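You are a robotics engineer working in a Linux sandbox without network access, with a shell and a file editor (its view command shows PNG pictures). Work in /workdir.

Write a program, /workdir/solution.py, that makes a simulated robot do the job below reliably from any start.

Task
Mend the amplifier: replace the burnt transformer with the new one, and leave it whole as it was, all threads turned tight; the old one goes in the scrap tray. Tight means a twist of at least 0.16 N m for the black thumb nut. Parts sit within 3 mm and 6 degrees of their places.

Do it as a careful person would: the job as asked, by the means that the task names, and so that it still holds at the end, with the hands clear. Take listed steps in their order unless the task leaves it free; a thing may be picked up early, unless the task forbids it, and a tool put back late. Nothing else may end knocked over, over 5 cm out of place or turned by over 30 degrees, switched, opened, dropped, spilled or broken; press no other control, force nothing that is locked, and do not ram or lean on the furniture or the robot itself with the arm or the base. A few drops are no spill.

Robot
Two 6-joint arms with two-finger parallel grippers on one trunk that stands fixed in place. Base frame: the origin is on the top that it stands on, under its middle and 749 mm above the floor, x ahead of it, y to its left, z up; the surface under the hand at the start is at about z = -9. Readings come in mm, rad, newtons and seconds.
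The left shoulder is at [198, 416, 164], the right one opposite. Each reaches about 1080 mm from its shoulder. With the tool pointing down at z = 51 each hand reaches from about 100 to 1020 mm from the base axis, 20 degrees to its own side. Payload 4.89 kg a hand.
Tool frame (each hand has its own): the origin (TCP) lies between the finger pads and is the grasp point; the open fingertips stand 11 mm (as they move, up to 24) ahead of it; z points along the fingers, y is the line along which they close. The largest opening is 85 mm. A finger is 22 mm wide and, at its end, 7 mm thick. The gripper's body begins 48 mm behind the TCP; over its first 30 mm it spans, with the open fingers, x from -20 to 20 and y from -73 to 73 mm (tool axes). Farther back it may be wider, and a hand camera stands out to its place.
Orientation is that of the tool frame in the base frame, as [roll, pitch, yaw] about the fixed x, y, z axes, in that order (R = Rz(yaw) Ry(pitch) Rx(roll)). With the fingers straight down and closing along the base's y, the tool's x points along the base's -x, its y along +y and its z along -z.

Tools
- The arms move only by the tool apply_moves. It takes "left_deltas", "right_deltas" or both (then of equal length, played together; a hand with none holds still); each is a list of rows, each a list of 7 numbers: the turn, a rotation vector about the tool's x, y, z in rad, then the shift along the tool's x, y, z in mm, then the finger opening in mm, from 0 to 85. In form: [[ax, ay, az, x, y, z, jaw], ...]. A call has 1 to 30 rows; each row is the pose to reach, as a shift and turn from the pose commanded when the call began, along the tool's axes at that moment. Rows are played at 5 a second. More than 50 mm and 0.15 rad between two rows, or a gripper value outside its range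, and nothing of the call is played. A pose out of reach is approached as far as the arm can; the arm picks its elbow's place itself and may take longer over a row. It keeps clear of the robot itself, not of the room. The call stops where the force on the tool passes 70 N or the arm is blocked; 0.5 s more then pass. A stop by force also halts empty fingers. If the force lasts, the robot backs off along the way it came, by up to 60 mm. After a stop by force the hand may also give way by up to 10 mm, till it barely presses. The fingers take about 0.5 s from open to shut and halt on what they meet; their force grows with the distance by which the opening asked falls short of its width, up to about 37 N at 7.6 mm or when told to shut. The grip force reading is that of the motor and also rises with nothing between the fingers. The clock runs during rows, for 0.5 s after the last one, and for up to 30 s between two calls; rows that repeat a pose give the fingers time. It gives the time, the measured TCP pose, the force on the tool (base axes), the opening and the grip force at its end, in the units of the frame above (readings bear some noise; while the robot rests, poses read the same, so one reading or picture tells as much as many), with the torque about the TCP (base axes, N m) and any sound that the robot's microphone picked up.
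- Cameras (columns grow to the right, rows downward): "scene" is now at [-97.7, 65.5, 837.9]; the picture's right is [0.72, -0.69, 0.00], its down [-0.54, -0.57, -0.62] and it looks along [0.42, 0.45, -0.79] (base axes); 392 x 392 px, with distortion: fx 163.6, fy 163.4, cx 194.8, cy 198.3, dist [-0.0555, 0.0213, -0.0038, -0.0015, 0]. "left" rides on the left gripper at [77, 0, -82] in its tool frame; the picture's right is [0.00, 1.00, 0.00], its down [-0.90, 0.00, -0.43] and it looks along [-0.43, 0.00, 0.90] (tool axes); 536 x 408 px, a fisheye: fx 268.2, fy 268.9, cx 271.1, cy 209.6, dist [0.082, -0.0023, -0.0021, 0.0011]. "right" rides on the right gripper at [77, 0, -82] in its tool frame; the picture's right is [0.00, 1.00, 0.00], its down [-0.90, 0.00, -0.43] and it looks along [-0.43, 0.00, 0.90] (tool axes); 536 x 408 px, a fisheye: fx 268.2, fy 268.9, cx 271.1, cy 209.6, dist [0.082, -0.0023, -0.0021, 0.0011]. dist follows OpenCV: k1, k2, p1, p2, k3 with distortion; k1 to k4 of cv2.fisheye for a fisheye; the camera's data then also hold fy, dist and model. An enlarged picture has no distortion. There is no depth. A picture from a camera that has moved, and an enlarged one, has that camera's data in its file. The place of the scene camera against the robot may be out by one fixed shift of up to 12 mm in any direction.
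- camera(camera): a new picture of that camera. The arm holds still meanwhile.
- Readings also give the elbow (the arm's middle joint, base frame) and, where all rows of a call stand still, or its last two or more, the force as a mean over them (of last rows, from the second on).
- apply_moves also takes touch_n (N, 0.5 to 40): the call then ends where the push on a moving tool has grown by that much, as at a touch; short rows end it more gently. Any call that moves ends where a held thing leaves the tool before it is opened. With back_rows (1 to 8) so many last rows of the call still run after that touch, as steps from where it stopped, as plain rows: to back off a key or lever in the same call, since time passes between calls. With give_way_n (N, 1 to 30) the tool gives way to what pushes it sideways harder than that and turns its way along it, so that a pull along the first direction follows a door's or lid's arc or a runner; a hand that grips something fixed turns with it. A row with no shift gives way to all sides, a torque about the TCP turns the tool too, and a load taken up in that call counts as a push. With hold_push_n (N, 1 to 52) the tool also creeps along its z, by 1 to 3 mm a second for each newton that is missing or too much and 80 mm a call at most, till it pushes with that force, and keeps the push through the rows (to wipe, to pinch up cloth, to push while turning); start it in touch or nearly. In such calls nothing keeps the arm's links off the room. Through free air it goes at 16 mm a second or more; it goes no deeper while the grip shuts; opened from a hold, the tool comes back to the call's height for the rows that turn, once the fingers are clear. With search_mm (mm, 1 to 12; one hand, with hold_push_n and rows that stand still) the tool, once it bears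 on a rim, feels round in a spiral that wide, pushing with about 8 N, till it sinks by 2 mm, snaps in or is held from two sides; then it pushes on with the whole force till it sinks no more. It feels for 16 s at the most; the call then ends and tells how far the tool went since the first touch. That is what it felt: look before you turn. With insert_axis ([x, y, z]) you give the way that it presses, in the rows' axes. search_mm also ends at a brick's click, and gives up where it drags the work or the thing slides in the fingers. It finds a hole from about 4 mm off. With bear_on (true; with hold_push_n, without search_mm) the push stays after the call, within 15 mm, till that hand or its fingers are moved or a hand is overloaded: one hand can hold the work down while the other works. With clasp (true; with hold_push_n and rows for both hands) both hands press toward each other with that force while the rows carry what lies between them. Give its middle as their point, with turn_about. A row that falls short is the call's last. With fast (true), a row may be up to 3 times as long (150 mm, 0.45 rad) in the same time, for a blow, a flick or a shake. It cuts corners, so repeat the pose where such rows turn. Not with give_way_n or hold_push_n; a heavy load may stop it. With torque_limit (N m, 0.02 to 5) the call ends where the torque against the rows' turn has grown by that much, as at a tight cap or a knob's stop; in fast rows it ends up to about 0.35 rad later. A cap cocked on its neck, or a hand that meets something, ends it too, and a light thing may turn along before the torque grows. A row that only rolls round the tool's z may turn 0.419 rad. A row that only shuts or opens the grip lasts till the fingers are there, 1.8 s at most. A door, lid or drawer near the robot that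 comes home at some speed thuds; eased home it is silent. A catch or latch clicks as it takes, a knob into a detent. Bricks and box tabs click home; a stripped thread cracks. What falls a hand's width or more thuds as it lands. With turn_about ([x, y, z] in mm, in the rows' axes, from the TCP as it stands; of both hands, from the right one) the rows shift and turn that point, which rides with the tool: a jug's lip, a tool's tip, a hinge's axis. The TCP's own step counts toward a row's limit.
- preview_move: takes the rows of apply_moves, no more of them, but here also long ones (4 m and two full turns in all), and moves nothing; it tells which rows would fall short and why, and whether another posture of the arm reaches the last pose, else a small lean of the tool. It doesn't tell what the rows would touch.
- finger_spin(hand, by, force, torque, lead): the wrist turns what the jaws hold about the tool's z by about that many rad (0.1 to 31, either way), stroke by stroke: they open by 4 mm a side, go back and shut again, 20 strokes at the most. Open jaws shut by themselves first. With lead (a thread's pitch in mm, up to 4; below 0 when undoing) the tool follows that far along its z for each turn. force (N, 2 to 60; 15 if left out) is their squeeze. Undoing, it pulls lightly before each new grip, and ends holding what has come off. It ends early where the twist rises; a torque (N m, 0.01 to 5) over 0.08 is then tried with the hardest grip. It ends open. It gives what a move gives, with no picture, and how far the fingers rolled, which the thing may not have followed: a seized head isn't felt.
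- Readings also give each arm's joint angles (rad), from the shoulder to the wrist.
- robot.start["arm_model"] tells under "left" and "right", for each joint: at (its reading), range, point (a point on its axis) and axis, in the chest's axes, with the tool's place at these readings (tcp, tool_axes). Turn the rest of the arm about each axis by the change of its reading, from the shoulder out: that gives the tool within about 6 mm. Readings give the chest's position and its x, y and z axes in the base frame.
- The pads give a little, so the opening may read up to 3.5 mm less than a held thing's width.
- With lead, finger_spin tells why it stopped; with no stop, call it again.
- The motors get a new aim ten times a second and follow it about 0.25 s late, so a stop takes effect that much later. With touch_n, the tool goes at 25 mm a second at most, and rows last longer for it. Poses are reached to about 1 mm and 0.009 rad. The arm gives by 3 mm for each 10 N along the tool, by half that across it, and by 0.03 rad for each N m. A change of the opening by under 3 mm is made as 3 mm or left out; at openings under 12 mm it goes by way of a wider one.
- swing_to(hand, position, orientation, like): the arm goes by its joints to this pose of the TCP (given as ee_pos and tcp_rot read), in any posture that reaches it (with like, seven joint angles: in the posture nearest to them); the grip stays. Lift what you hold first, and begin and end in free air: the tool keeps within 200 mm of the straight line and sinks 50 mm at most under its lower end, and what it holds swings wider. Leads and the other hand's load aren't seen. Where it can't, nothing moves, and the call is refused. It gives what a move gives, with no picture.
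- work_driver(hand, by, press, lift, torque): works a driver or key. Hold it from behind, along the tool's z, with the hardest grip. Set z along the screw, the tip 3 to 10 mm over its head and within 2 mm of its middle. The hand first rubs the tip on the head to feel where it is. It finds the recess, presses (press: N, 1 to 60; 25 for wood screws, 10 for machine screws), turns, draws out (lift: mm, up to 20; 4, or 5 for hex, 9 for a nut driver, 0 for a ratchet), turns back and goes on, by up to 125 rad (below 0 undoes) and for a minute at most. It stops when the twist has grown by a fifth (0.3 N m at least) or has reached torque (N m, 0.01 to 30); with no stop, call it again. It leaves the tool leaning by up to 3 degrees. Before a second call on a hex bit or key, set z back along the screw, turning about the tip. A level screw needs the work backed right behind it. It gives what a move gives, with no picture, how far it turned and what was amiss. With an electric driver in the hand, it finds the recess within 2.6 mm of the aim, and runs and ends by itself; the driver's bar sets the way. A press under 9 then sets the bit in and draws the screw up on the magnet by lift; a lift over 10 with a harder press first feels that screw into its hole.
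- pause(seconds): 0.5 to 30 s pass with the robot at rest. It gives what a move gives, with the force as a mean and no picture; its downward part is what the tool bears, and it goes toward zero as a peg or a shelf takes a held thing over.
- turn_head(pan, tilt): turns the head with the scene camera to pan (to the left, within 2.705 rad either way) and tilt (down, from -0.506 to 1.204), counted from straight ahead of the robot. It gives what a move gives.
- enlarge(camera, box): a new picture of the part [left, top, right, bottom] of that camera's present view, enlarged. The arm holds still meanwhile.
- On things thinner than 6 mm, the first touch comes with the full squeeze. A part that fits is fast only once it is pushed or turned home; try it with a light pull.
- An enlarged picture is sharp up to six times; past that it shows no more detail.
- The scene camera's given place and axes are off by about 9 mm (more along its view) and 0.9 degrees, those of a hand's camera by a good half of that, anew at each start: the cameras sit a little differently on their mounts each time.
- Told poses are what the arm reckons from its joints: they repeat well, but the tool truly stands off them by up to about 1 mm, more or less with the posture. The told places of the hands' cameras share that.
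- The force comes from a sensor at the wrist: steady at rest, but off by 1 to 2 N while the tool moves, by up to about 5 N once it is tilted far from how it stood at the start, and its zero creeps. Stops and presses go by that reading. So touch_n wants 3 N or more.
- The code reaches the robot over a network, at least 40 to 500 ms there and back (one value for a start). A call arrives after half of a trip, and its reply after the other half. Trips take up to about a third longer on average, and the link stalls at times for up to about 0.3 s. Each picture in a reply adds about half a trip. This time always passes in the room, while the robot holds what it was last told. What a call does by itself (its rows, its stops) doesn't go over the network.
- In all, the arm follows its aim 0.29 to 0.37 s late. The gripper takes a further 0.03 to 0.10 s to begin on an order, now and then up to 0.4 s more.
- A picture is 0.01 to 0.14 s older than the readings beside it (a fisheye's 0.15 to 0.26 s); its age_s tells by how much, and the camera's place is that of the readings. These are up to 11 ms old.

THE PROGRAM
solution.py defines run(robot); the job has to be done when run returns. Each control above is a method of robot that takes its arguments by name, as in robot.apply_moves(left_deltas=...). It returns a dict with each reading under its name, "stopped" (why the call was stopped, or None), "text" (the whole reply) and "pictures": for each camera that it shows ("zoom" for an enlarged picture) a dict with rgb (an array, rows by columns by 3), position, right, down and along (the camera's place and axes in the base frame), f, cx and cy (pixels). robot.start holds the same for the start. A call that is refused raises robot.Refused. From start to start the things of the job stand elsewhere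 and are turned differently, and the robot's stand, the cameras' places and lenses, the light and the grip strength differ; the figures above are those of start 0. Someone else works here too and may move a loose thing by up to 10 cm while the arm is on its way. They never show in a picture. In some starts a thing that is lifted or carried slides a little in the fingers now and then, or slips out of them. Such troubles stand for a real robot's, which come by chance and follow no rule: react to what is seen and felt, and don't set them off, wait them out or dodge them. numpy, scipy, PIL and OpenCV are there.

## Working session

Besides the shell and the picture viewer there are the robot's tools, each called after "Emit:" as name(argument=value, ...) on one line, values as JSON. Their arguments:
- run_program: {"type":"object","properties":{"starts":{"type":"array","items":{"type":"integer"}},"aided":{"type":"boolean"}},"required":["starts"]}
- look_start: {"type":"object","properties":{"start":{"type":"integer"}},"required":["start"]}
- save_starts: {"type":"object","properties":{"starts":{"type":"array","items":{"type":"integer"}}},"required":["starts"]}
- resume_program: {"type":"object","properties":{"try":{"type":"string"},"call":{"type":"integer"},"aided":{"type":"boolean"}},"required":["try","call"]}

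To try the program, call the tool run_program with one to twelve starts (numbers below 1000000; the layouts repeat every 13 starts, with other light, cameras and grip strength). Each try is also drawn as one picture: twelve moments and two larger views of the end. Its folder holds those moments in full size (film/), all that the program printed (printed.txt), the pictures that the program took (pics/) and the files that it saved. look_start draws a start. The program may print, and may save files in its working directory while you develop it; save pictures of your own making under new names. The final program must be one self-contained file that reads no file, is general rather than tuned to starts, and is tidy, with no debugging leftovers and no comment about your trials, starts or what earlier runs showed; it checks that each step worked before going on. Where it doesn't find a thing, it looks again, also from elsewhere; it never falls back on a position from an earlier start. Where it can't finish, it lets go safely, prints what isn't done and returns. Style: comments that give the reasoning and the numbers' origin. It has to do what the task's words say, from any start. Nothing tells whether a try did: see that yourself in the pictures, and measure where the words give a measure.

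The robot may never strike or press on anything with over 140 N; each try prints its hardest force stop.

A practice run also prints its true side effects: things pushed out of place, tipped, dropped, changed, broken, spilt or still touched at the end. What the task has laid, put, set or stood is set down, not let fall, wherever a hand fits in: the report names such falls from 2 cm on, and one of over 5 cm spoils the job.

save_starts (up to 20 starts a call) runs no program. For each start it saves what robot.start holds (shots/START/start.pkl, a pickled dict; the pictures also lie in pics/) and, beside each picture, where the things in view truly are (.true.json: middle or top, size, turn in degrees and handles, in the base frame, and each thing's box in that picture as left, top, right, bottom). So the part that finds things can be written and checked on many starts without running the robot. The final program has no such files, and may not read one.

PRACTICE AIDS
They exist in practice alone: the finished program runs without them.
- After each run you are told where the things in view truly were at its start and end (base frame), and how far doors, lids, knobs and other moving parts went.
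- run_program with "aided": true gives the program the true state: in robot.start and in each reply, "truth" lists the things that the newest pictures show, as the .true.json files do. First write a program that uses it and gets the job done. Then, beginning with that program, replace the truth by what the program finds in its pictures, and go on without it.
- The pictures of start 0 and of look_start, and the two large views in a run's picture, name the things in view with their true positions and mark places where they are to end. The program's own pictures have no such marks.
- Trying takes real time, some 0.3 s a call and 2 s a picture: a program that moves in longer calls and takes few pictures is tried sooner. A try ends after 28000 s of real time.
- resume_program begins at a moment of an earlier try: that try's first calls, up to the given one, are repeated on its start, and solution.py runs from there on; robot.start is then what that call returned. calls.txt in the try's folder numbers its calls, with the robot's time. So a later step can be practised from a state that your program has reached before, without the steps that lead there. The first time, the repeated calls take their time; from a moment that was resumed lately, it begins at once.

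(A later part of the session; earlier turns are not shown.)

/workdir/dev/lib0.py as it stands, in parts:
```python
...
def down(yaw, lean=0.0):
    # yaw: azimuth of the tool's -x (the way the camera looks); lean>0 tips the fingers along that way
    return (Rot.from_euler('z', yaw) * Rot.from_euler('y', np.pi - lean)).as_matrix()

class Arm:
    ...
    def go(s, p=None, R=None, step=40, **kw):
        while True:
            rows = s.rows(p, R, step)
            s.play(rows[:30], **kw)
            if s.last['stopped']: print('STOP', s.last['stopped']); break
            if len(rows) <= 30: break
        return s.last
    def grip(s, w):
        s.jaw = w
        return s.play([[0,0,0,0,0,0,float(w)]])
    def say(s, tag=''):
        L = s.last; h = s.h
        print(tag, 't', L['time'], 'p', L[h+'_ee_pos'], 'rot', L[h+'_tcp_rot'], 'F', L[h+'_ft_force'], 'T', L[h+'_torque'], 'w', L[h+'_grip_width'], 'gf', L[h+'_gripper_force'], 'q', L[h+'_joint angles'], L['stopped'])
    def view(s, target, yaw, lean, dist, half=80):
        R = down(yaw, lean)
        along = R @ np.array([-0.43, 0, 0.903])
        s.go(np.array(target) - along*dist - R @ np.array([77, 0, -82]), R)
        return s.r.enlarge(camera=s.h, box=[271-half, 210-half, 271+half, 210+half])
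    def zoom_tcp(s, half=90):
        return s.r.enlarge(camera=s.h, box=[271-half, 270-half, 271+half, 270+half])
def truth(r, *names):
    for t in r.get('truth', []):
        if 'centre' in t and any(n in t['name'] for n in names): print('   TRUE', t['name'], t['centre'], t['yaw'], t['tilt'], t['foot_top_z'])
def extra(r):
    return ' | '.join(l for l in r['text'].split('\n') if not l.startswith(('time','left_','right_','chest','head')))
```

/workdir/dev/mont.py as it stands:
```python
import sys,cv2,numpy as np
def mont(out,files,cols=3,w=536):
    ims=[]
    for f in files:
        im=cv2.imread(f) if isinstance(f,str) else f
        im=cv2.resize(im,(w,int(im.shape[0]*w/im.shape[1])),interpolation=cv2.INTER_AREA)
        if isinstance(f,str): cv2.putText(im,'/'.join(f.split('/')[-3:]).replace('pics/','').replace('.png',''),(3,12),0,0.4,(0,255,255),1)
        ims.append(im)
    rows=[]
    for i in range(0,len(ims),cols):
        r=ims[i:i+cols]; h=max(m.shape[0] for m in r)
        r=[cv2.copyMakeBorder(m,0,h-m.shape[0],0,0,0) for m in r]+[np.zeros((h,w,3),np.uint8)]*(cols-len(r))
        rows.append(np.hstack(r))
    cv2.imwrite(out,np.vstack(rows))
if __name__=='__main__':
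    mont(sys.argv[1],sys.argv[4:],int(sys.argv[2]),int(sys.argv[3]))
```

Emit:
resume_program(try="003_start7", call=18, aided=true)

```text
start 7: the program ran to its end; ended at 133 s after 2 calls; force stops 0; side effects: wa nut is still touched; picture: runs/004_start7/film.png
truly, at the start (base frame, mm): amplifier chassis middle [484.0, 511.0, 25.0], turned 163.0 degrees; new transformer middle [383.0, 280.0, 12.0], turned -46.0 degrees; clamp disc middle [536.0, 486.0, 42.0], turned 163.0 degrees; black thumb nut middle [536.0, 486.0, 55.0], turned 24.0 degrees; burnt transformer middle [525.0, 489.0, 23.0], turned 163.0 degrees; scrap tray top [246.0, 80.0, 2.0], turned 24.0 degrees; scrap tray middle [246.0, 80.0, 10.0], turned -156.0 degrees; amplifier leaflet middle [641.0, 166.0, 123.0], turned -137.0 degrees
truly, at the end (base frame, mm): amplifier chassis middle [484.0, 511.0, 25.0], turned 163.0 degrees; new transformer middle [383.0, 280.0, 12.0], turned -46.0 degrees; clamp disc middle [536.0, 486.0, 42.0], turned 163.0 degrees; black thumb nut middle [536.0, 485.0, 65.0], turned 24.0 degrees; burnt transformer middle [525.0, 489.0, 23.0], turned 163.0 degrees; scrap tray top [246.0, 80.0, 2.0], turned 24.0 degrees; amplifier leaflet middle [641.0, 166.0, 123.0], turned -137.0 degrees; scrap tray middle [246.0, 80.0, 10.0], turned -156.0 degrees
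 t 133.1 p [536.1, 486.1, 81.8] rot [-3.141, 0.003, -0.309] F [0.4, 0.3, 0.0] T [-0.04, 0.03, 0.01] w 26.9 gf 42.0 q [-0.419, 0.162, 0.0, 2.133, 2.293, 1.573, 2.414] it has come off its thread and is still held
fingers rolled: -6.283 | strokes: 3 | stopped: it has come off its thread and is still held
   TRUE black thumb nut [536.0, 485.0, 65.0] 24.0 1 [57.0, 72.0]
time: 133.1
left_ee_pos: [536.1, 486.1, 81.8]
left_tcp_rot: [-3.141, 0.003, -0.309]
left_ft_force: [0.4, 0.3, 0.0]
left_torque: [-0.04, 0.03, 0.01]
left_grip_width: 26.9
left_gripper_force: 42.0
left_joint angles: [-0.419, 0.162, 0.0, 2.133, 2.293, 1.573, 2.414]
left_elbow: [125.0, 441.1, 583.3]
right_ee_pos: [386.7, 39.2, 353.4]
right_tcp_rot: [3.138, 0.0, 3.14]
right_ft_force: [0.1, -0.1, 0.0]
right_torque: [0.02, 0.02, 0.0]
right_grip_width: 85.2
right_gripper_force: 0.0
right_joint angles: [0.712, 0.129, 0.0, 1.417, 1.55, 1.569, 0.712]
right_elbow: [96.9, -379.0, 586.1]
chest position: [0.2, 0.1, 164.0]
chest axes: [[1.0, 0.0, 0.0], [0.0, 1.0, 0.0], [0.0, 0.0, 1.0]]
head pan, tilt: [0.524, 1.023]
fingers rolled: -6.283
strokes: 3
stopped: it has come off its thread and is still held
```

```bash
cd /workdir; cat > dev/e4.py <<'E'
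def run(robot):
    L = Arm(robot, 'left'); L.jaw = 0
    y = np.radians(163)
    L.go([536, 486, 130]); L.say(); truth(L.zoom_tcp(), 'nut')
    L.go([470, 330, 130], down(np.radians(73)))
    L.go([470, 330, 35]); truth(L.zoom_tcp(), 'nut')
    r = L.go([470, 330, 15], step=1, touch_n=3); L.say('nut down'); print(extra(r)); truth(L.zoom_tcp(), 'nut')
    L.grip(42); L.say()
    L.go([470, 330, 130]); L.say(); truth(L.zoom_tcp(), 'nut')
    L.jaw = 65
    L.go([536, 486, 130], down(np.radians(-17))); L.zoom_tcp()
    L.go([536, 486, 70]); 
    L.go([536, 486, 60], step=1, touch_n=3); L.say('at disc'); L.zoom_tcp()
    L.grip(0); L.say('disc held'); truth(L.zoom_tcp(), 'disc')
    L.go([536, 486, 85], step=3, touch_n=10); L.say()
    L.go([536, 486, 130]); L.say(); truth(L.zoom_tcp(), 'disc')
    L.go([330, 370, 130], down(np.radians(0)))
    L.go([330, 370, 35]); truth(L.zoom_tcp(), 'disc')
    r = L.go([330, 370, 15], step=1, touch_n=3); L.say('disc down'); print(extra(r)); truth(L.zoom_tcp(), 'disc')
    L.grip(60); L.say()
    L.go([330, 370, 130]); truth(L.zoom_tcp(), 'disc')
    L.jaw = 85
    L.go([536, 486, 130], down(np.radians(-17))); L.zoom_tcp()
    L.go([536, 486, 60]); 
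    L.go([536, 486, 34], step=3, touch_n=4); L.say('at old'); L.zoom_tcp()
    L.grip(0); L.say('old held'); truth(L.zoom_tcp(), 'burnt')
    for z in (36, 38, 41, 44, 48, 54):
        r = L.go([536, 486, z], step=1); L.say(); print(extra(r))
    truth(L.zoom_tcp(), 'burnt', 'chassis')
E
cat dev/lib0.py dev/e4.py > solution.py; cat runs/004_start7/calls.txt | tail -3
```

```text
18 102.2 s enlarge
19 133.1 s finger_spin
20 133.2 s enlarge
```

Emit:
resume_program(try="004_start7", call=20, aided=true)

```text
start 7: the program ran to its end; ended at 190 s after 42 calls; force stops 0; side effects: wa old is still touched; picture: runs/005_start7/film.png
truly, at the start (base frame, mm): amplifier chassis middle [484.0, 511.0, 25.0], turned 163.0 degrees; new transformer middle [383.0, 280.0, 12.0], turned -46.0 degrees; clamp disc middle [536.0, 486.0, 42.0], turned 163.0 degrees; black thumb nut middle [536.0, 486.0, 55.0], turned 24.0 degrees; burnt transformer middle [525.0, 489.0, 23.0], turned 163.0 degrees; scrap tray top [246.0, 80.0, 2.0], turned 24.0 degrees; scrap tray middle [246.0, 80.0, 10.0], turned -156.0 degrees; amplifier leaflet middle [641.0, 166.0, 123.0], turned -137.0 degrees
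truly, at the end (base frame, mm): amplifier chassis middle [484.0, 511.0, 25.0], turned 163.0 degrees; new transformer middle [383.0, 280.0, 12.0], turned -46.0 degrees; clamp disc middle [330.0, 370.0, 2.0], turned -180.0 degrees; black thumb nut middle [470.0, 329.0, 5.0], turned -65.0 degrees; burnt transformer middle [525.0, 489.0, 43.0], turned 163.0 degrees; scrap tray top [246.0, 80.0, 2.0], turned 24.0 degrees; amplifier leaflet middle [641.0, 166.0, 123.0], turned -137.0 degrees; scrap tray middle [246.0, 80.0, 10.0], turned -156.0 degrees
nts allow a turn about the tool's z of: [2.618, -3.316] | stopped in row 18 (left hand): the force on the tool changed by as much as was asked; the commanded pose now lies on the row's line, as far along as the tool got
   TRUE clamp disc [330.0, 370.0, 2.0] -180.0 0 [-2.0, 7.0]
 t 169.9 p [330.6, 370.0, 20.5] rot [-3.142, -0.002, 3.14] F [0.2, -0.1, 1.2] T [0.02, 0.0, 0.0] w 60.9 gf 0.1 q [-0.326, -0.215, 0.0, 2.724, 2.506, 1.571, -0.328] None
   TRUE clamp disc [330.0, 370.0, 2.0] -180.0 0 [-2.0, 7.0]
at old t 177.9 p [536.5, 485.6, 35.0] rot [-3.136, -0.002, 2.845] F [-0.1, 0.4, 0.8] T [-0.04, -0.03, 0.0] w 85.2 gf 0.1 q [-0.421, 0.257, 0.0, 2.176, 2.429, 1.569, -0.717] None
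old held t 179.9 p [536.3, 485.7, 34.0] rot [-3.138, -0.002, 2.845] F [0.0, 0.3, 1.0] T [-0.16, -0.04, 0.0] w 60.0 gf 42.1 q [-0.421, 0.258, 0.0, 2.178, 2.433, 1.569, -0.717] None
   TRUE burnt transformer [524.0, 489.0, 23.0] 163.0 0 [8.0, 37.0]
 t 181.6 p [535.8, 486.3, 34.9] rot [-3.138, 0.0, 2.845] F [1.0, -0.1, -2.2] T [-0.01, 0.02, 0.02] w 60.0 gf 42.6 q [-0.422, 0.255, 0.0, 2.18, 2.431, 1.569, -0.719] None
left joints allow a turn about the tool's z of: [2.269, -3.665]
 t 183.2 p [535.7, 486.2, 37.8] rot [-3.138, -0.002, 2.845] F [0.0, 0.5, -3.7] T [-0.08, -0.04, 0.01] w 60.0 gf 42.2 q [-0.422, 0.248, 0.0, 2.176, 2.423, 1.569, -0.719] None
left joints allow a turn about the tool's z of: [2.269, -3.665]
 t 184.7 p [536.2, 486.2, 42.1] rot [-3.138, -0.002, 2.845] F [-0.3, 0.3, -3.7] T [-0.04, -0.06, -0.01] w 60.0 gf 42.5 q [-0.422, 0.241, 0.0, 2.173, 2.41, 1.569, -0.719] None
left joints allow a turn about the tool's z of: [2.269, -3.665]
 t 185.9 p [535.9, 486.0, 43.9] rot [-3.138, -0.002, 2.845] F [-0.2, 0.0, -3.8] T [-0.01, -0.03, 0.01] w 60.0 gf 42.9 q [-0.422, 0.236, 0.0, 2.171, 2.403, 1.569, -0.719] None
left joints allow a turn about the tool's z of: [2.269, -3.665]
 t 187.7 p [535.7, 486.0, 48.4] rot [-3.138, -0.002, 2.845] F [-0.6, 0.4, -3.5] T [-0.04, -0.09, -0.01] w 60.0 gf 42.6 q [-0.422, 0.225, 0.0, 2.168, 2.389, 1.569, -0.719] None
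left joints allow a turn about the tool's z of: [2.269, -3.665]
 t 189.7 p [536.7, 485.6, 54.6] rot [-3.138, -0.002, 2.845] F [-0.3, 0.2, -3.2] T [-0.02, -0.08, -0.01] w 60.0 gf 42.5 q [-0.421, 0.215, 0.0, 2.159, 2.372, 1.569, -0.717] None
left joints allow a turn about the tool's z of: [2.269, -3.665]
   TRUE amplifier chassis [484.0, 511.0, 25.0] 163.0 0 [-2.0, 53.0]
   TRUE burnt transformer [525.0, 489.0, 43.0] 163.0 0 [28.0, 58.0]
```

```bash
cd /workdir; cut -c1-260 runs/005_start7/printed.txt | head -24; python3 dev/mont.py /tmp/a.png 5 360 $(ls runs/005_start7/pics/*zoom*.png | tail -15)
```

```text
 t 134.5 p [536.0, 486.0, 130.3] rot [-3.142, 0.004, -0.309] F [0.2, 0.4, -0.5] T [-0.05, 0.0, -0.01] w 26.9 gf 42.8 q [-0.419, 0.082, 0.0, 2.07, 2.15, 1.573, 2.414] None
   TRUE black thumb nut [536.0, 485.0, 113.0] 24.0 1 [106.0, 121.0]
   TRUE black thumb nut [470.0, 329.0, 18.0] -65.0 1 [10.0, 25.0]
STOP stopped in row 16 (left hand): the force on the tool changed by as much as was asked; the commanded pose now lies on the row's line, as far along as the tool got
nut down t 143.6 p [470.6, 329.9, 21.8] rot [-3.138, 0.002, -1.862] F [0.8, 0.4, 0.0] T [-0.06, 0.05, 0.01] w 26.9 gf 42.9 q [-0.108, 0.166, 0.0, 2.358, 2.527, 1.571, 1.171] stopped in row 16 (left hand): the force on the tool changed by as much as was asked; 
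left joints allow a turn about the tool's z of: [4.189, -1.745] | stopped in row 16 (left hand): the force on the tool changed by as much as was asked; the commanded pose now lies on the row's line, as far along as the tool got
   TRUE black thumb nut [470.0, 330.0, 5.0] -65.0 1 [-2.0, 12.0]
 t 145.0 p [470.5, 329.9, 21.8] rot [-3.138, 0.002, -1.862] F [0.3, 0.5, 0.4] T [-0.06, 0.02, 0.02] w 42.3 gf 0.1 q [-0.108, 0.166, 0.0, 2.358, 2.527, 1.571, 1.171] None
 t 146.4 p [469.4, 330.9, 130.7] rot [-3.137, 0.002, -1.862] F [0.4, 1.0, -0.6] T [-0.13, 0.06, 0.0] w 42.3 gf 0.0 q [-0.112, -0.075, 0.0, 2.227, 2.159, 1.571, 1.168] None
   TRUE black thumb nut [470.0, 329.0, 5.0] -65.0 0 [-2.0, 12.0]
at disc t 154.2 p [536.1, 485.5, 59.9] rot [3.142, 0.0, 2.842] F [0.4, 0.7, 0.9] T [-0.09, 0.05, 0.0] w 65.6 gf 0.0 q [-0.421, 0.202, 0.0, 2.159, 2.36, 1.569, -0.721] None
disc held t 156.3 p [536.0, 485.5, 60.0] rot [3.142, 0.002, 2.842] F [0.4, 0.4, 0.9] T [-0.05, 0.04, 0.0] w 44.4 gf 42.2 q [-0.419, 0.202, 0.0, 2.159, 2.361, 1.571, -0.721] None
   TRUE clamp disc [536.0, 485.0, 42.0] 163.0 0 [37.0, 46.0]
 t 159.1 p [536.2, 485.7, 84.8] rot [3.142, 0.002, 2.842] F [0.2, 1.0, -1.1] T [-0.13, 0.02, -0.01] w 44.4 gf 42.6 q [-0.421, 0.155, 0.0, 2.131, 2.286, 1.571, -0.721] None
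 t 160.3 p [536.4, 486.6, 129.9] rot [3.142, 0.0, 2.842] F [0.3, 0.7, -0.9] T [-0.07, 0.03, 0.0] w 44.4 gf 42.5 q [-0.421, 0.082, 0.0, 2.072, 2.154, 1.571, -0.723] None
   TRUE clamp disc [536.0, 486.0, 112.0] 163.0 0 [107.0, 116.0]
   TRUE clamp disc [329.0, 370.0, 17.0] -180.0 0 [12.0, 22.0]
STOP stopped in row 18 (left hand): the force on the tool changed by as much as was asked; the commanded pose now lies on the row's line, as far along as the tool got
disc down t 168.4 p [330.6, 370.0, 20.6] rot [-3.142, -0.002, 3.14] F [0.0, 0.2, 1.2] T [-0.01, -0.04, 0.01] w 44.4 gf 43.3 q [-0.326, -0.215, 0.0, 2.724, 2.506, 1.571, -0.328] stopped in row 18 (left hand): the force on the tool changed by as much as was aske
left joints allow a turn about the tool's z of: [2.618, -3.316] | stopped in row 18 (left hand): the force on the tool changed by as much as was asked; the commanded pose now lies on the row's line, as far along as the tool got
   TRUE clamp disc [330.0, 370.0, 2.0] -180.0 0 [-2.0, 7.0]
 t 169.9 p [330.6, 370.0, 20.5] rot [-3.142, -0.002, 3.14] F [0.2, -0.1, 1.2] T [0.02, 0.0, 0.0] w 60.9 gf 0.1 q [-0.326, -0.215, 0.0, 2.724, 2.506, 1.571, -0.328] None
   TRUE clamp disc [330.0, 370.0, 2.0] -180.0 0 [-2.0, 7.0]
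at old t 177.9 p [536.5, 485.6, 35.0] rot [-3.136, -0.002, 2.845] F [-0.1, 0.4, 0.8] T [-0.04, -0.03, 0.0] w 85.2 gf 0.1 q [-0.421, 0.257, 0.0, 2.176, 2.429, 1.569, -0.717] None
```

View /tmp/a.png

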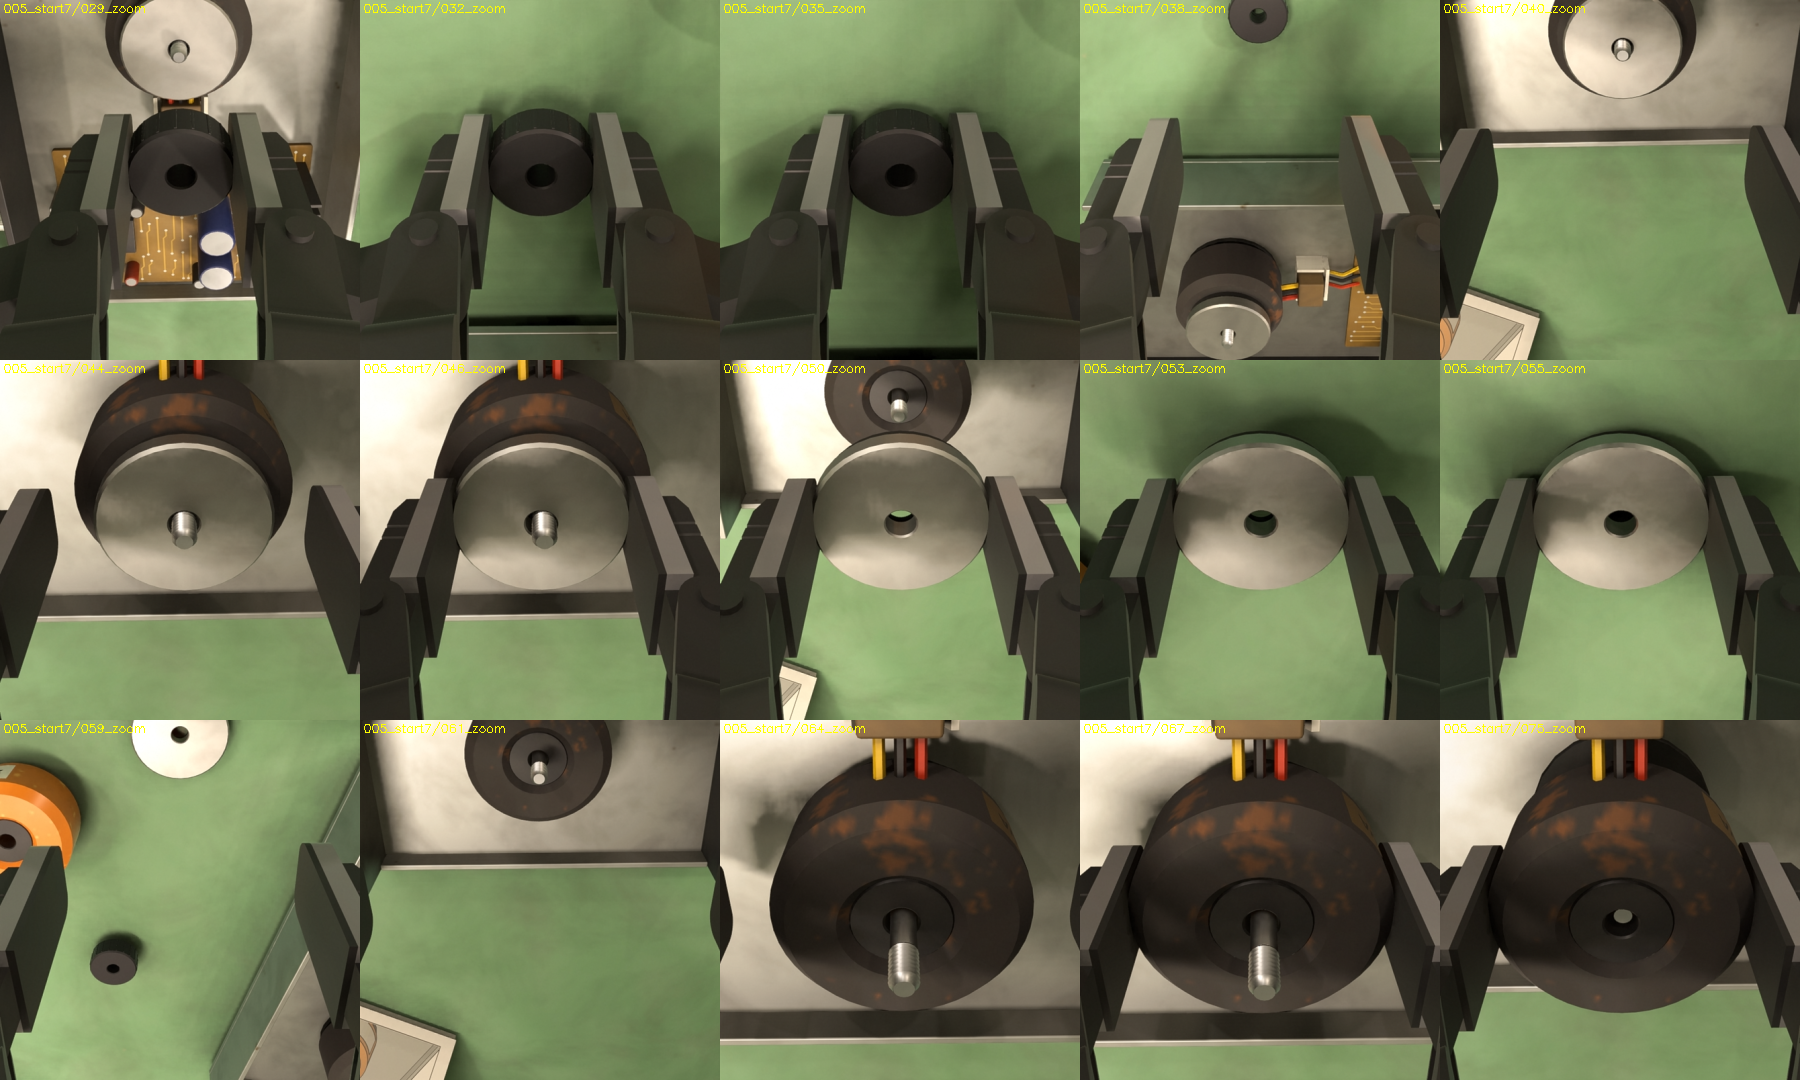

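```bash
cd /workdir; cat > dev/e5.py <<'E'
def run(robot):
    L = Arm(robot, 'left'); L.jaw = 0
    Rr = Arm(robot, 'right')
    Rr.go([390, -330, 360]); Rr.say()
    L.go([536, 486, 130]); L.say(); truth(L.zoom_tcp(), 'burnt')
    L.go([400, 350, 130], down(np.radians(-66)))
    L.go([246, 80, 130]); L.say(); robot.camera(camera='left')
    L.go([246, 80, 45]); L.say()
    r = L.go([246, 80, 20], step=2, touch_n=4); L.say('old down');  truth(L.zoom_tcp(), 'burnt')
    L.grip(80)
    L.go([246, 80, 130]); L.say()
    L.jaw = 85
    a = np.radians(-46); c = np.array([383, 280]) - 12*np.array([np.cos(a), np.sin(a)])
    L.go([400, 350, 150], down(np.radians(30)))
    L.view([526, 486, 30], np.radians(73), -0.44, 220)
    L.view([526, 486, 30], np.radians(73), 0.2, 220)
    L.go([*c, 130], down(np.radians(134))); L.say(); L.zoom_tcp()
    L.go([*c, 50]); L.go([*c, 26], step=3, touch_n=5); L.say(); L.zoom_tcp()
    L.grip(0); L.say('new held'); truth(L.zoom_tcp(), 'new')
    L.go([*c, 130]); L.say()
    L.go([536, 486, 130], down(np.radians(-17))); truth(L.zoom_tcp(120), 'new')
    L.go([536, 486, 90]); L.say(); truth(L.zoom_tcp(120), 'new')
    r = L.go([536, 486, 30], step=2, touch_n=6); L.say(); truth(L.zoom_tcp(120), 'new')
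E
cat dev/lib0.py dev/e5.py > solution.py; cat runs/005_start7/calls.txt | tail -2
```

```text
61 189.7 s apply_moves
62 189.8 s enlarge
```

Emit:
resume_program(try="005_start7", call=62, aided=true)

```text
start 7: the program ran to its end; ended at 237 s after 30 calls; force stops 1, the hardest at 119 N; side effects: wa new is still touched; picture: runs/006_start7/film.png
truly, at the start (base frame, mm): amplifier chassis middle [484.0, 511.0, 25.0], turned 163.0 degrees; new transformer middle [383.0, 280.0, 12.0], turned -46.0 degrees; clamp disc middle [536.0, 486.0, 42.0], turned 163.0 degrees; black thumb nut middle [536.0, 486.0, 55.0], turned 24.0 degrees; burnt transformer middle [525.0, 489.0, 23.0], turned 163.0 degrees; scrap tray top [246.0, 80.0, 2.0], turned 24.0 degrees; scrap tray middle [246.0, 80.0, 10.0], turned -156.0 degrees; amplifier leaflet middle [641.0, 166.0, 123.0], turned -137.0 degrees
truly, at the end (base frame, mm): amplifier chassis middle [269.0, 128.0, 47.0], turned 79.0 degrees; new transformer middle [524.0, 488.0, 16.0], turned 165.0 degrees; clamp disc middle [337.0, 345.0, 2.0], turned -150.0 degrees; black thumb nut middle [471.0, 328.0, 5.0], turned -60.0 degrees; burnt transformer middle [251.0, 86.0, 47.0], turned 78.0 degrees; scrap tray top [246.0, 80.0, 2.0], turned 24.0 degrees; amplifier leaflet middle [641.0, 166.0, 123.0], turned -137.0 degrees
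nd): the force on the tool passed its limit at 119 N (the readings are from after the stop); the commanded pose is now the measured one
 t 200.9 p [249.7, 75.4, 83.4] rot [-3.133, 0.017, 1.991] F [-3.6, 7.6, -0.1] T [-0.28, 0.34, -0.02] w 6.0 gf 42.2 q [0.71, -0.058, 0.0, 2.367, 2.323, 1.555, -0.44] stopped in row 3 (left hand): the force on the tool passed its limit at 119 N (the readings are from after the stop); the commanded pose is now the measured one
STOP stopped in row 2 (left hand): the force on the tool changed by as much as was asked; the commanded pose now lies on the row's line, as far along as the tool got
old down t 202.0 p [250.1, 74.4, 87.3] rot [-3.14, 0.028, 1.995] F [0.3, 3.3, -8.4] T [-0.18, -0.17, 0.05] w 5.6 gf 42.0 q [0.712, -0.066, 0.0, 2.367, 2.325, 1.557, -0.433] stopped in row 2 (left hand): the force on the tool changed by as much as was asked; the commanded pose now lies on the row's line, as far along as the tool got
   TRUE burnt transformer [251.0, 87.0, 47.0] 78.0 5 [28.0, 66.0]
 t 205.8 p [246.3, 80.9, 127.3] rot [3.138, 0.012, 1.993] F [-0.2, 0.3, 0.2] T [-0.03, -0.04, 0.01] w 80.8 gf 0.0 q [0.712, -0.161, 0.0, 2.313, 2.164, 1.567, -0.436] None
 t 215.9 p [373.5, 288.9, 129.7] rot [-3.142, 0.005, -0.804] F [-0.2, 0.6, 0.3] T [-0.07, -0.05, 0.0] w 85.2 gf 0.1 q [-0.007, -0.298, 0.0, 2.398, 2.098, 1.574, 2.33] None
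 t 219.7 p [374.9, 288.3, 26.2] rot [3.14, 0.005, -0.808] F [0.0, 0.5, 1.3] T [-0.05, -0.01, 0.01] w 85.2 gf 0.0 q [-0.005, -0.026, 0.0, 2.552, 2.522, 1.573, 2.327] None
new held t 222.1 p [375.3, 288.7, 26.2] rot [3.138, 0.005, -0.808] F [-0.1, 0.3, 0.8] T [-0.04, 0.04, 0.02] w 60.0 gf 42.9 q [-0.007, -0.024, 0.0, 2.552, 2.52, 1.573, 2.327] None
   TRUE new transformer [384.0, 280.0, 12.0] -44.0 0 [-2.0, 27.0]
 t 223.8 p [373.5, 288.0, 130.1] rot [-3.142, 0.003, -0.808] F [0.2, 0.7, -3.8] T [-0.08, 0.0, -0.01] w 60.0 gf 42.7 q [-0.005, -0.297, 0.0, 2.398, 2.098, 1.573, 2.328] None
   TRUE new transformer [525.0, 489.0, 116.0] 165.0 0 [102.0, 131.0]
 t 229.8 p [535.9, 485.9, 89.8] rot [-3.14, 0.0, 2.847] F [-0.1, 0.8, -2.5] T [-0.09, -0.05, 0.01] w 60.0 gf 42.4 q [-0.421, 0.145, 0.0, 2.126, 2.269, 1.569, -0.717] None
   TRUE new transformer [524.0, 488.0, 76.0] 165.0 0 [61.0, 91.0]
 t 236.8 p [535.8, 485.7, 30.1] rot [-3.14, 0.0, 2.847] F [0.4, 0.4, -2.4] T [-0.05, 0.01, 0.01] w 60.0 gf 42.7 q [-0.421, 0.265, 0.0, 2.185, 2.447, 1.569, -0.717] None
   TRUE new transformer [524.0, 488.0, 16.0] 165.0 0 [1.0, 31.0]
```

```bash
cd /workdir; cut -c1-330 runs/006_start7/printed.txt | head -9; ls runs/006_start7/pics/*.png | tail -22; tail -32 runs/006_start7/calls.txt | head -12
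```

```text
 t 193.1 p [388.3, -328.0, 359.1] rot [3.14, 0.005, 3.138] F [-3.7, 8.7, -1.4] T [-0.31, -0.2, -0.12] w 84.0 gf 0.1 q [-0.133, -0.429, 0.0, 1.871, 1.447, 1.567, -0.129] None
 t 194.3 p [534.3, 485.7, 128.4] rot [-3.136, -0.004, 2.847] F [-3.2, 0.0, -14.3] T [0.02, -0.05, -0.03] w 5.6 gf 42.7 q [-0.422, 0.08, 0.0, 2.075, 2.15, 1.571, -0.717] None
   TRUE burnt transformer [530.0, 486.0, 84.0] 163.0 23 [54.0, 114.0]
 t 199.2 p [247.9, 79.2, 126.8] rot [3.141, -0.002, 1.992] F [0.6, 4.1, -13.2] T [-0.06, 0.03, -0.02] w 6.0 gf 42.3 q [0.716, -0.147, 0.0, 2.299, 2.152, 1.571, -0.435] None
STOP stopped in row 3 (left hand): the force on the tool passed its limit at 119 N (the readings are from after the stop); the commanded pose is now the measured one
 t 200.9 p [249.7, 75.4, 83.4] rot [-3.133, 0.017, 1.991] F [-3.6, 7.6, -0.1] T [-0.28, 0.34, -0.02] w 6.0 gf 42.2 q [0.71, -0.058, 0.0, 2.367, 2.323, 1.555, -0.44] stopped in row 3 (left hand): the force on the tool passed its limit at 119 N (the readings are from after the stop); the commanded pose is now the measured one
STOP stopped in row 2 (left hand): the force on the tool changed by as much as was asked; the commanded pose now lies on the row's line, as far along as the tool got
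old down t 202.0 p [250.1, 74.4, 87.3] rot [-3.14, 0.028, 1.995] F [0.3, 3.3, -8.4] T [-0.18, -0.17, 0.05] w 5.6 gf 42.0 q [0.712, -0.066, 0.0, 2.367, 2.325, 1.557, -0.433] stopped in row 2 (left hand): the force on the tool changed by as much as was asked; the commanded pose now lies on the row's line, as far along as the tool 
   TRUE burnt transformer [251.0, 87.0, 47.0] 78.0 5 [28.0, 66.0]
runs/006_start7/pics/076_zoom.png
runs/006_start7/pics/079_zoom.png
runs/006_start7/pics/082_left.png
runs/006_start7/pics/086_zoom.png
runs/006_start7/pics/091_zoom.png
runs/006_start7/pics/094_zoom.png
runs/006_start7/pics/096_zoom.png
runs/006_start7/pics/099_zoom.png
runs/006_start7/pics/101_zoom.png
runs/006_start7/pics/105_zoom.png
runs/006_start7/pics/107_zoom.png
runs/006_start7/pics/109_zoom.png
61 190.0 s apply_moves
62 190.2 s enlarge
63 193.1 s apply_moves
64 194.3 s apply_moves
65 194.5 s enlarge
66 196.8 s apply_moves
67 199.2 s apply_moves
68 199.3 s camera
69 200.9 s apply_moves
70 202.0 s apply_moves
71 202.2 s enlarge
72 204.6 s apply_moves
```

View /workdir/runs/006_start7/film.png

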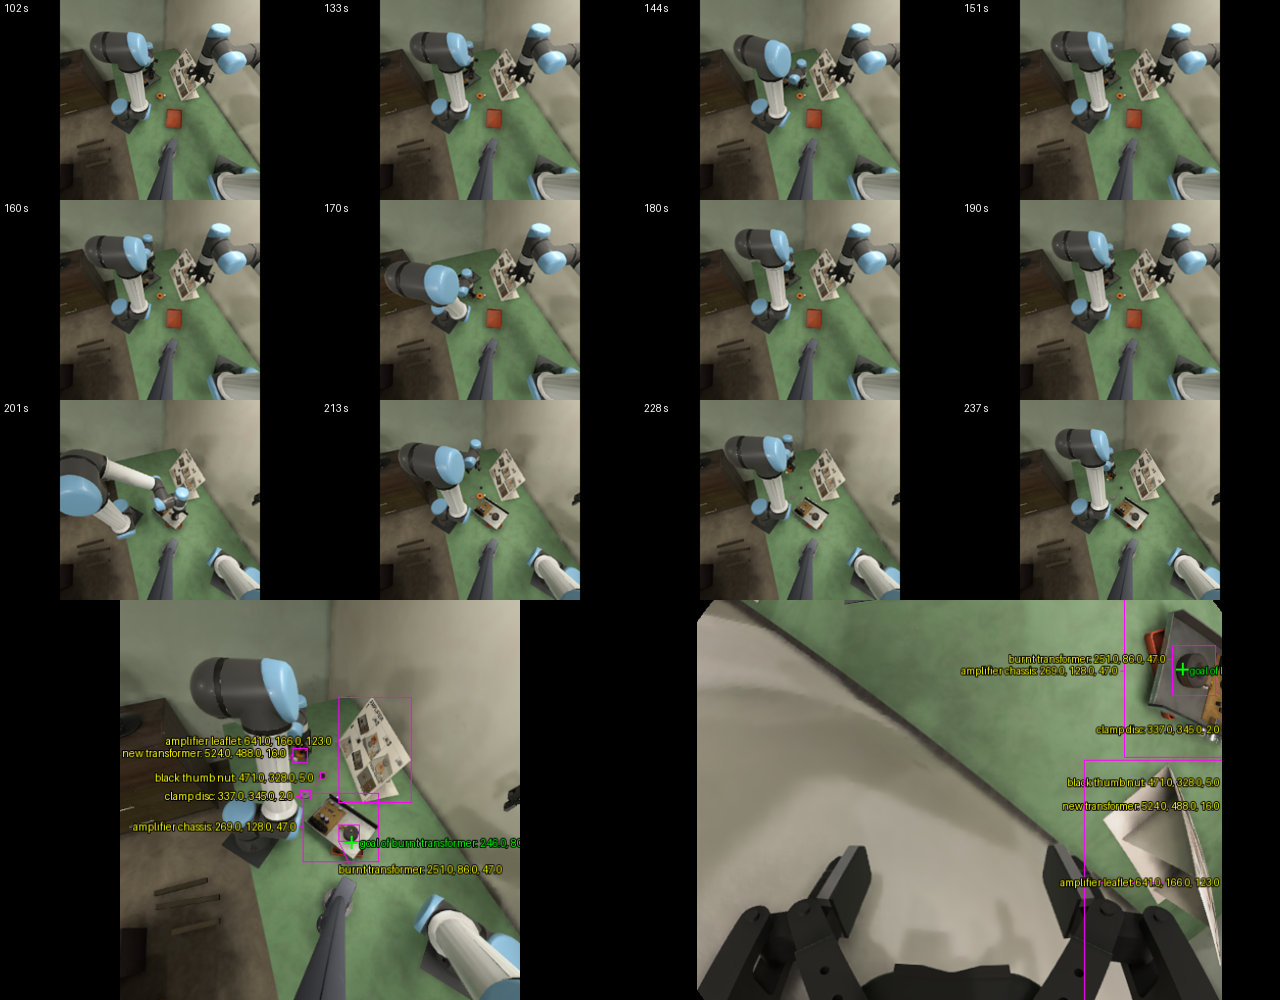

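```bash
cd /workdir; python3 dev/mont.py /tmp/a.png 4 450 runs/006_start7/pics/{076_zoom,079_zoom,082_left,101_zoom}.png
```

```text
(no output)
```

View /tmp/a.png

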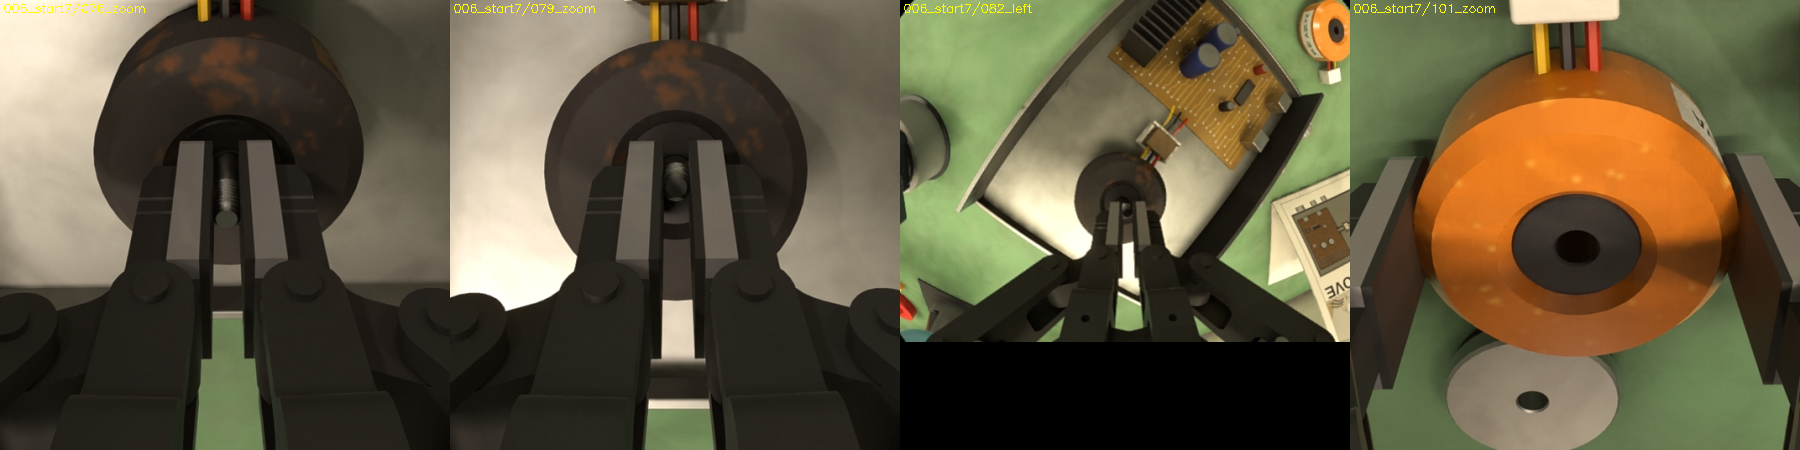

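Emit:
save_starts(starts=[13,14,15,16,17,18,19,20,21,22,23,24,25,26,34,35,47,48,1009,1010])

```text
shots/13: start.pkl, pics/000_scene.true.json, pics/000_right.true.json, pics/000_left.true.json
shots/14: start.pkl, pics/000_scene.true.json, pics/000_right.true.json, pics/000_left.true.json
shots/15: start.pkl, pics/000_scene.true.json, pics/000_right.true.json, pics/000_left.true.json
shots/16: start.pkl, pics/000_scene.true.json, pics/000_right.true.json, pics/000_left.true.json
shots/17: start.pkl, pics/000_scene.true.json, pics/000_right.true.json, pics/000_left.true.json
shots/18: start.pkl, pics/000_scene.true.json, pics/000_right.true.json, pics/000_left.true.json
shots/19: start.pkl, pics/000_scene.true.json, pics/000_right.true.json, pics/000_left.true.json
shots/20: start.pkl, pics/000_scene.true.json, pics/000_right.true.json, pics/000_left.true.json
shots/21: start.pkl, pics/000_scene.true.json, pics/000_right.true.json, pics/000_left.true.json
shots/22: start.pkl, pics/000_scene.true.json, pics/000_right.true.json, pics/000_left.true.json
shots/23: start.pkl, pics/000_scene.true.json, pics/000_right.true.json, pics/000_left.true.json
shots/24: start.pkl, pics/000_scene.true.json, pics/000_right.true.json, pics/000_left.true.json
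shots/25: start.pkl, pics/000_scene.true.json, pics/000_right.true.json, pics/000_left.true.json
shots/26: start.pkl, pics/000_scene.true.json, pics/000_right.true.json, pics/000_left.true.json
shots/34: start.pkl, pics/000_scene.true.json, pics/000_right.true.json, pics/000_left.true.json
shots/35: start.pkl, pics/000_scene.true.json, pics/000_right.true.json, pics/000_left.true.json
shots/47: start.pkl, pics/000_scene.true.json, pics/000_right.true.json, pics/000_left.true.json
shots/48: start.pkl, pics/000_scene.true.json, pics/000_right.true.json, pics/000_left.true.json
shots/1009: start.pkl, pics/000_scene.true.json, pics/000_right.true.json, pics/000_left.true.json
shots/1010: start.pkl, pics/000_scene.true.json, pics/000_right.true.json, pics/000_left.true.json
```

```bash
cd /workdir; diff runs/005_start7/calls.txt runs/006_start7/calls.txt | head -20; cat > /tmp/s.py <<'E'
import pickle,json,glob,numpy as np,cv2,os
ss=sorted([int(s) for s in os.listdir('shots')],key=lambda s:(s%13,s))
for s in ss:
    d=pickle.load(open(f'shots/{s}/start.pkl','rb'))
    T={}
    for f in glob.glob(f'shots/{s}/pics/*.true.json'):
        for t in json.load(open(f))['things']:
            if 'centre' in t: T[t['name']]=t
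    g=lambda n: (' '.join('%d'%v for v in T[n]['centre'])+' s%d y%d t%d'%(T[n]['size'][0],T[n]['yaw'],T[n]['tilt'])) if n in T else '-'
    p=d['pictures']['left']
    print(s%13,s,np.round(d['left_ee_pos']).astype(int),np.round(d['right_ee_pos']).astype(int),'|C',g('amplifier chassis'),'|N',g('new transformer'),'|T',g('scrap tray'),'|L',g('amplifier leaflet'),'|', p['f'],p['cx'],p['cy'],np.round(p['position']-d['left_ee_pos'],1), 'gap',T['black thumb nut']['foot_top_z'][0]-T['clamp disc']['foot_top_z'][1] if 'black thumb nut' in T else None)
E
python3 /tmp/s.py
```

```text
27c27
< 27 143.8 s enlarge
---
> 27 143.7 s enlarge
30c30
< 30 146.6 s enlarge
---
> 30 146.5 s enlarge
33c33
< 33 151.3 s apply_moves
---
> 33 151.2 s apply_moves
36c36
< 36 156.3 s apply_moves
---
> 36 156.2 s apply_moves
40c40
< 40 160.5 s enlarge
---
> 40 160.4 s enlarge
0 0 [208 916 327] [388  15 344] |C 290 542 17 s231 y-123 t0 |N 226 273 5 s78 y106 t0 |T 343 117 3 s153 y-75 t0 |L - | 268.2 271.1 209.6 [-78.   -1.1  81. ] gap 1.0
0 13 [208 916 276] [474  24 292] |C 290 542 17 s231 y-123 t0 |N 226 273 5 s78 y106 t0 |T 343 117 3 s153 y-75 t0 |L 572 341 116 s396 y-80 t0 | 268.2 271.1 209.6 [-78.6  -0.7  80.8] gap 1.0
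0 26 [206 929 262] [472  46 300] |C 290 542 17 s231 y-123 t0 |N 226 273 5 s78 y106 t0 |T 343 117 3 s153 y-75 t0 |L 572 341 116 s396 y-80 t0 | 268.2 271.1 209.6 [-78.3  -1.4  81. ] gap 1.0
1 1 [492 617 256] [475  10 257] |C 527 436 22 s223 y-116 t0 |N 425 289 10 s75 y139 t0 |T 206 94 10 s153 y-118 t0 |L 583 80 127 s411 y-132 t0 | 268.2 271.1 209.6 [-78.4  -1.1  81.2] gap 0.0
1 14 [364 473 312] [474  34 266] |C 527 436 22 s223 y-116 t0 |N 425 289 10 s75 y139 t0 |T 206 94 10 s153 y-118 t0 |L 583 80 127 s411 y-132 t0 | 268.2 271.1 209.6 [-78.2  -0.9  81.1] gap 0.0
2 2 [206 924 295] [384  56 319] |C 286 495 23 s232 y-72 t0 |N 179 273 11 s78 y28 t0 |T 169 104 9 s153 y-90 t0 |L 552 371 129 s415 y-93 t0 | 268.2 271.1 209.6 [-78.3  -0.8  81.4] gap 0.0
2 15 [207 918 265] [471  55 272] |C 286 495 23 s232 y-72 t0 |N 179 273 11 s78 y28 t0 |T 169 104 9 s153 y-90 t0 |L 552 371 129 s415 y-93 t0 | 268.2 271.1 209.6 [-78.5  -1.2  81. ] gap 0.0
3 3 [350 893 284] [475  11 277] |C 202 623 25 s246 y-84 t0 |N 454 556 12 s83 y124 t0 |T - |L 614 334 127 s408 y-96 t0 | 268.2 271.1 209.6 [-78.6  -0.9  81.1] gap 1.0
3 16 [348 523 310] [468  75 243] |C 202 623 25 s246 y-84 t0 |N 454 556 12 s83 y124 t0 |T 152 202 10 s149 y-84 t0 |L 614 334 127 s408 y-96 t0 | 268.2 271.1 209.6 [-78.5  -1.1  81. ] gap 1.0
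4 4 [158 799 352] [385  52 313] |C 475 475 24 s235 y-139 t0 |N 397 250 11 s79 y-98 t0 |T 287 124 9 s140 y-143 t0 |L 589 164 123 s398 y-134 t0 | 268.2 271.1 209.6 [-78.6  -1.3  81.2] gap 0.0
4 17 [424 485 349] [474   4 311] |C 475 475 24 s235 y-139 t0 |N 397 250 11 s79 y-98 t0 |T 287 124 9 s140 y-143 t0 |L 589 164 123 s398 y-134 t0 | 268.2 271.1 209.6 [-78.5  -1.   81. ] gap 0.0
5 5 [351 890 317] [388  27 324] |C 458 522 25 s247 y-87 t0 |N 229 356 12 s84 y-88 t0 |T 282 122 10 s156 y45 t0 |L 591 167 127 s409 y-134 t0 | 268.2 271.1 209.6 [-78.3  -1.2  80.9] gap 0.0
5 18 [350 897 333] [469  72 252] |C 458 522 25 s247 y-87 t0 |N 229 356 12 s84 y-88 t0 |T 282 122 10 s156 y45 t0 |L 591 167 127 s409 y-134 t0 | 268.2 271.1 209.6 [-78.5  -1.1  81.4] gap 0.0
6 6 [332 509 245] [466  90 296] |C 293 591 18 s237 y-145 t0 |N 286 331 5 s80 y111 t0 |T 258 160 4 s161 y-92 t0 |L 562 297 119 s404 y-84 t0 | 268.2 271.1 209.6 [-78.4  -0.9  81.1] gap 0.0
6 19 [207 922 300] [475  10 299] |C 293 590 18 s237 y-145 t0 |N 286 331 5 s80 y111 t0 |T 258 160 4 s161 y-92 t0 |L 562 297 119 s404 y-84 t0 | 268.2 271.1 209.6 [-78.6  -1.5  80.8] gap 0.0
7 7 [406 498 277] [387  39 354] |C 484 511 25 s249 y163 t0 |N 383 280 12 s84 y-46 t0 |T 246 80 10 s162 y-156 t0 |L 641 166 123 s397 y-137 t0 | 268.2 271.1 209.6 [-78.6  -1.3  81.2] gap 2.0
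7 20 [325 504 285] [465  94 319] |C 484 511 25 s249 y163 t0 |N 383 280 12 s84 y-46 t0 |T 246 80 10 s162 y-156 t0 |L 641 166 123 s397 y-137 t0 | 268.2 271.1 209.6 [-78.2  -1.6  80.9] gap 2.0
8 8 [316 789 285] [474  30 241] |C 195 685 22 s244 y-34 t0 |N 225 444 9 s82 y-74 t0 |T 279 284 7 s159 y-84 t0 |L 568 523 125 s414 y-86 t0 | 268.2 271.1 209.6 [-78.5  -1.3  81.1] gap 2.0
8 21 [350 896 294] [472  54 262] |C 195 685 22 s244 y-34 t0 |N 225 444 9 s82 y-74 t0 |T 279 284 7 s159 y-84 t0 |L - | 268.2 271.1 209.6 [-78.4  -1.7  81.3] gap 2.0
8 34 [350 894 322] [386  38 333] |C 194 685 22 s244 y-34 t0 |N 225 444 9 s82 y-74 t0 |T 279 284 7 s159 y-84 t0 |L - | 268.2 271.1 209.6 [-78.6  -1.2  81.4] gap 2.0
8 47 [350 891 293] [466  91 313] |C 194 685 22 s244 y-34 t0 |N 225 444 9 s82 y-74 t0 |T 279 284 7 s159 y-84 t0 |L - | 268.2 271.1 209.6 [-78.3  -0.9  81.3] gap 2.0
8 1009 [350 892 319] [475  21 317] |C 194 685 22 s244 y-34 t0 |N 225 444 9 s82 y-74 t0 |T - |L - | 268.2 271.1 209.6 [-78.3  -1.3  80.9] gap 2.0
9 9 [348 525 290] [ 513 -282  272] |C 236 675 20 s224 y-138 t0 |N 235 473 8 s75 y-23 t0 |T 255 270 6 s141 y-86 t0 |L 497 342 123 s406 y-85 t0 | 268.2 271.1 209.6 [-78.5  -1.3  81.2] gap -1.0
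9 22 [350 898 272] [ 513 -282  271] |C 236 675 20 s224 y-138 t0 |N 235 473 8 s75 y-23 t0 |T - |L - | 268.2 271.1 209.6 [-78.5  -1.3  81.1] gap -1.0
9 35 [350 895 278] [ 513 -282  272] |C 236 675 20 s224 y-138 t0 |N 235 473 8 s75 y-23 t0 |T - |L - | 268.2 271.1 209.6 [-78.8  -1.   81.1] gap -1.0
9 48 [351 889 254] [ 514 -282  253] |C 236 675 20 s224 y-138 t0 |N 235 473 8 s75 y-23 t0 |T - |L - | 268.2 271.1 209.6 [-78.7  -1.2  80.8] gap -1.0
9 1010 [351 888 339] [ 513 -282  272] |C 236 675 20 s224 y-138 t0 |N 235 473 8 s75 y-23 t0 |T - |L - | 268.2 271.1 209.6 [-78.5  -1.1  81. ] gap -1.0
10 10 [314 786 247] [383  64 300] |C 463 462 22 s243 y-96 t0 |N 239 350 9 s82 y-179 t0 |T 212 72 6 s153 y-162 t0 |L 620 153 134 s442 y-127 t0 | 268.2 271.1 209.6 [-78.5  -1.   81.1] gap 2.0
10 23 [142 788 241] [387  33 312] |C 463 462 22 s243 y-96 t0 |N 239 350 9 s82 y-179 t0 |T 212 72 6 s153 y-162 t0 |L 620 153 134 s442 y-127 t0 | 268.2 271.1 209.6 [-78.5  -1.3  81. ] gap 2.0
11 11 [308 780 299] [384  58 300] |C 243 598 22 s224 y-36 t0 |N 301 396 10 s76 y-11 t0 |T 125 244 9 s161 y27 t0 |L - | 268.2 271.1 209.6 [-78.5  -1.4  81.3] gap 0.0
11 24 [378 460 288] [386  43 310] |C 243 598 22 s224 y-36 t0 |N 301 396 10 s76 y-11 t0 |T 125 244 9 s161 y27 t0 |L 527 431 120 s389 y-92 t0 | 268.2 271.1 209.6 [-78.5  -0.9  80.9] gap 0.0
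12 12 [207 918 279] [465  94 281] |C 310 690 16 s228 y-96 t0 |N 302 469 4 s77 y-47 t0 |T 225 199 3 s154 y-90 t0 |L - | 268.2 271.1 209.6 [-78.4  -0.8  80.9] gap 1.0
12 25 [207 923 290] [475   3 273] |C 310 690 16 s228 y-96 t0 |N 302 469 4 s77 y-47 t0 |T 225 199 3 s154 y-90 t0 |L - | 268.2 271.1 209.6 [-78.3  -1.3  80.8] gap 1.0
```

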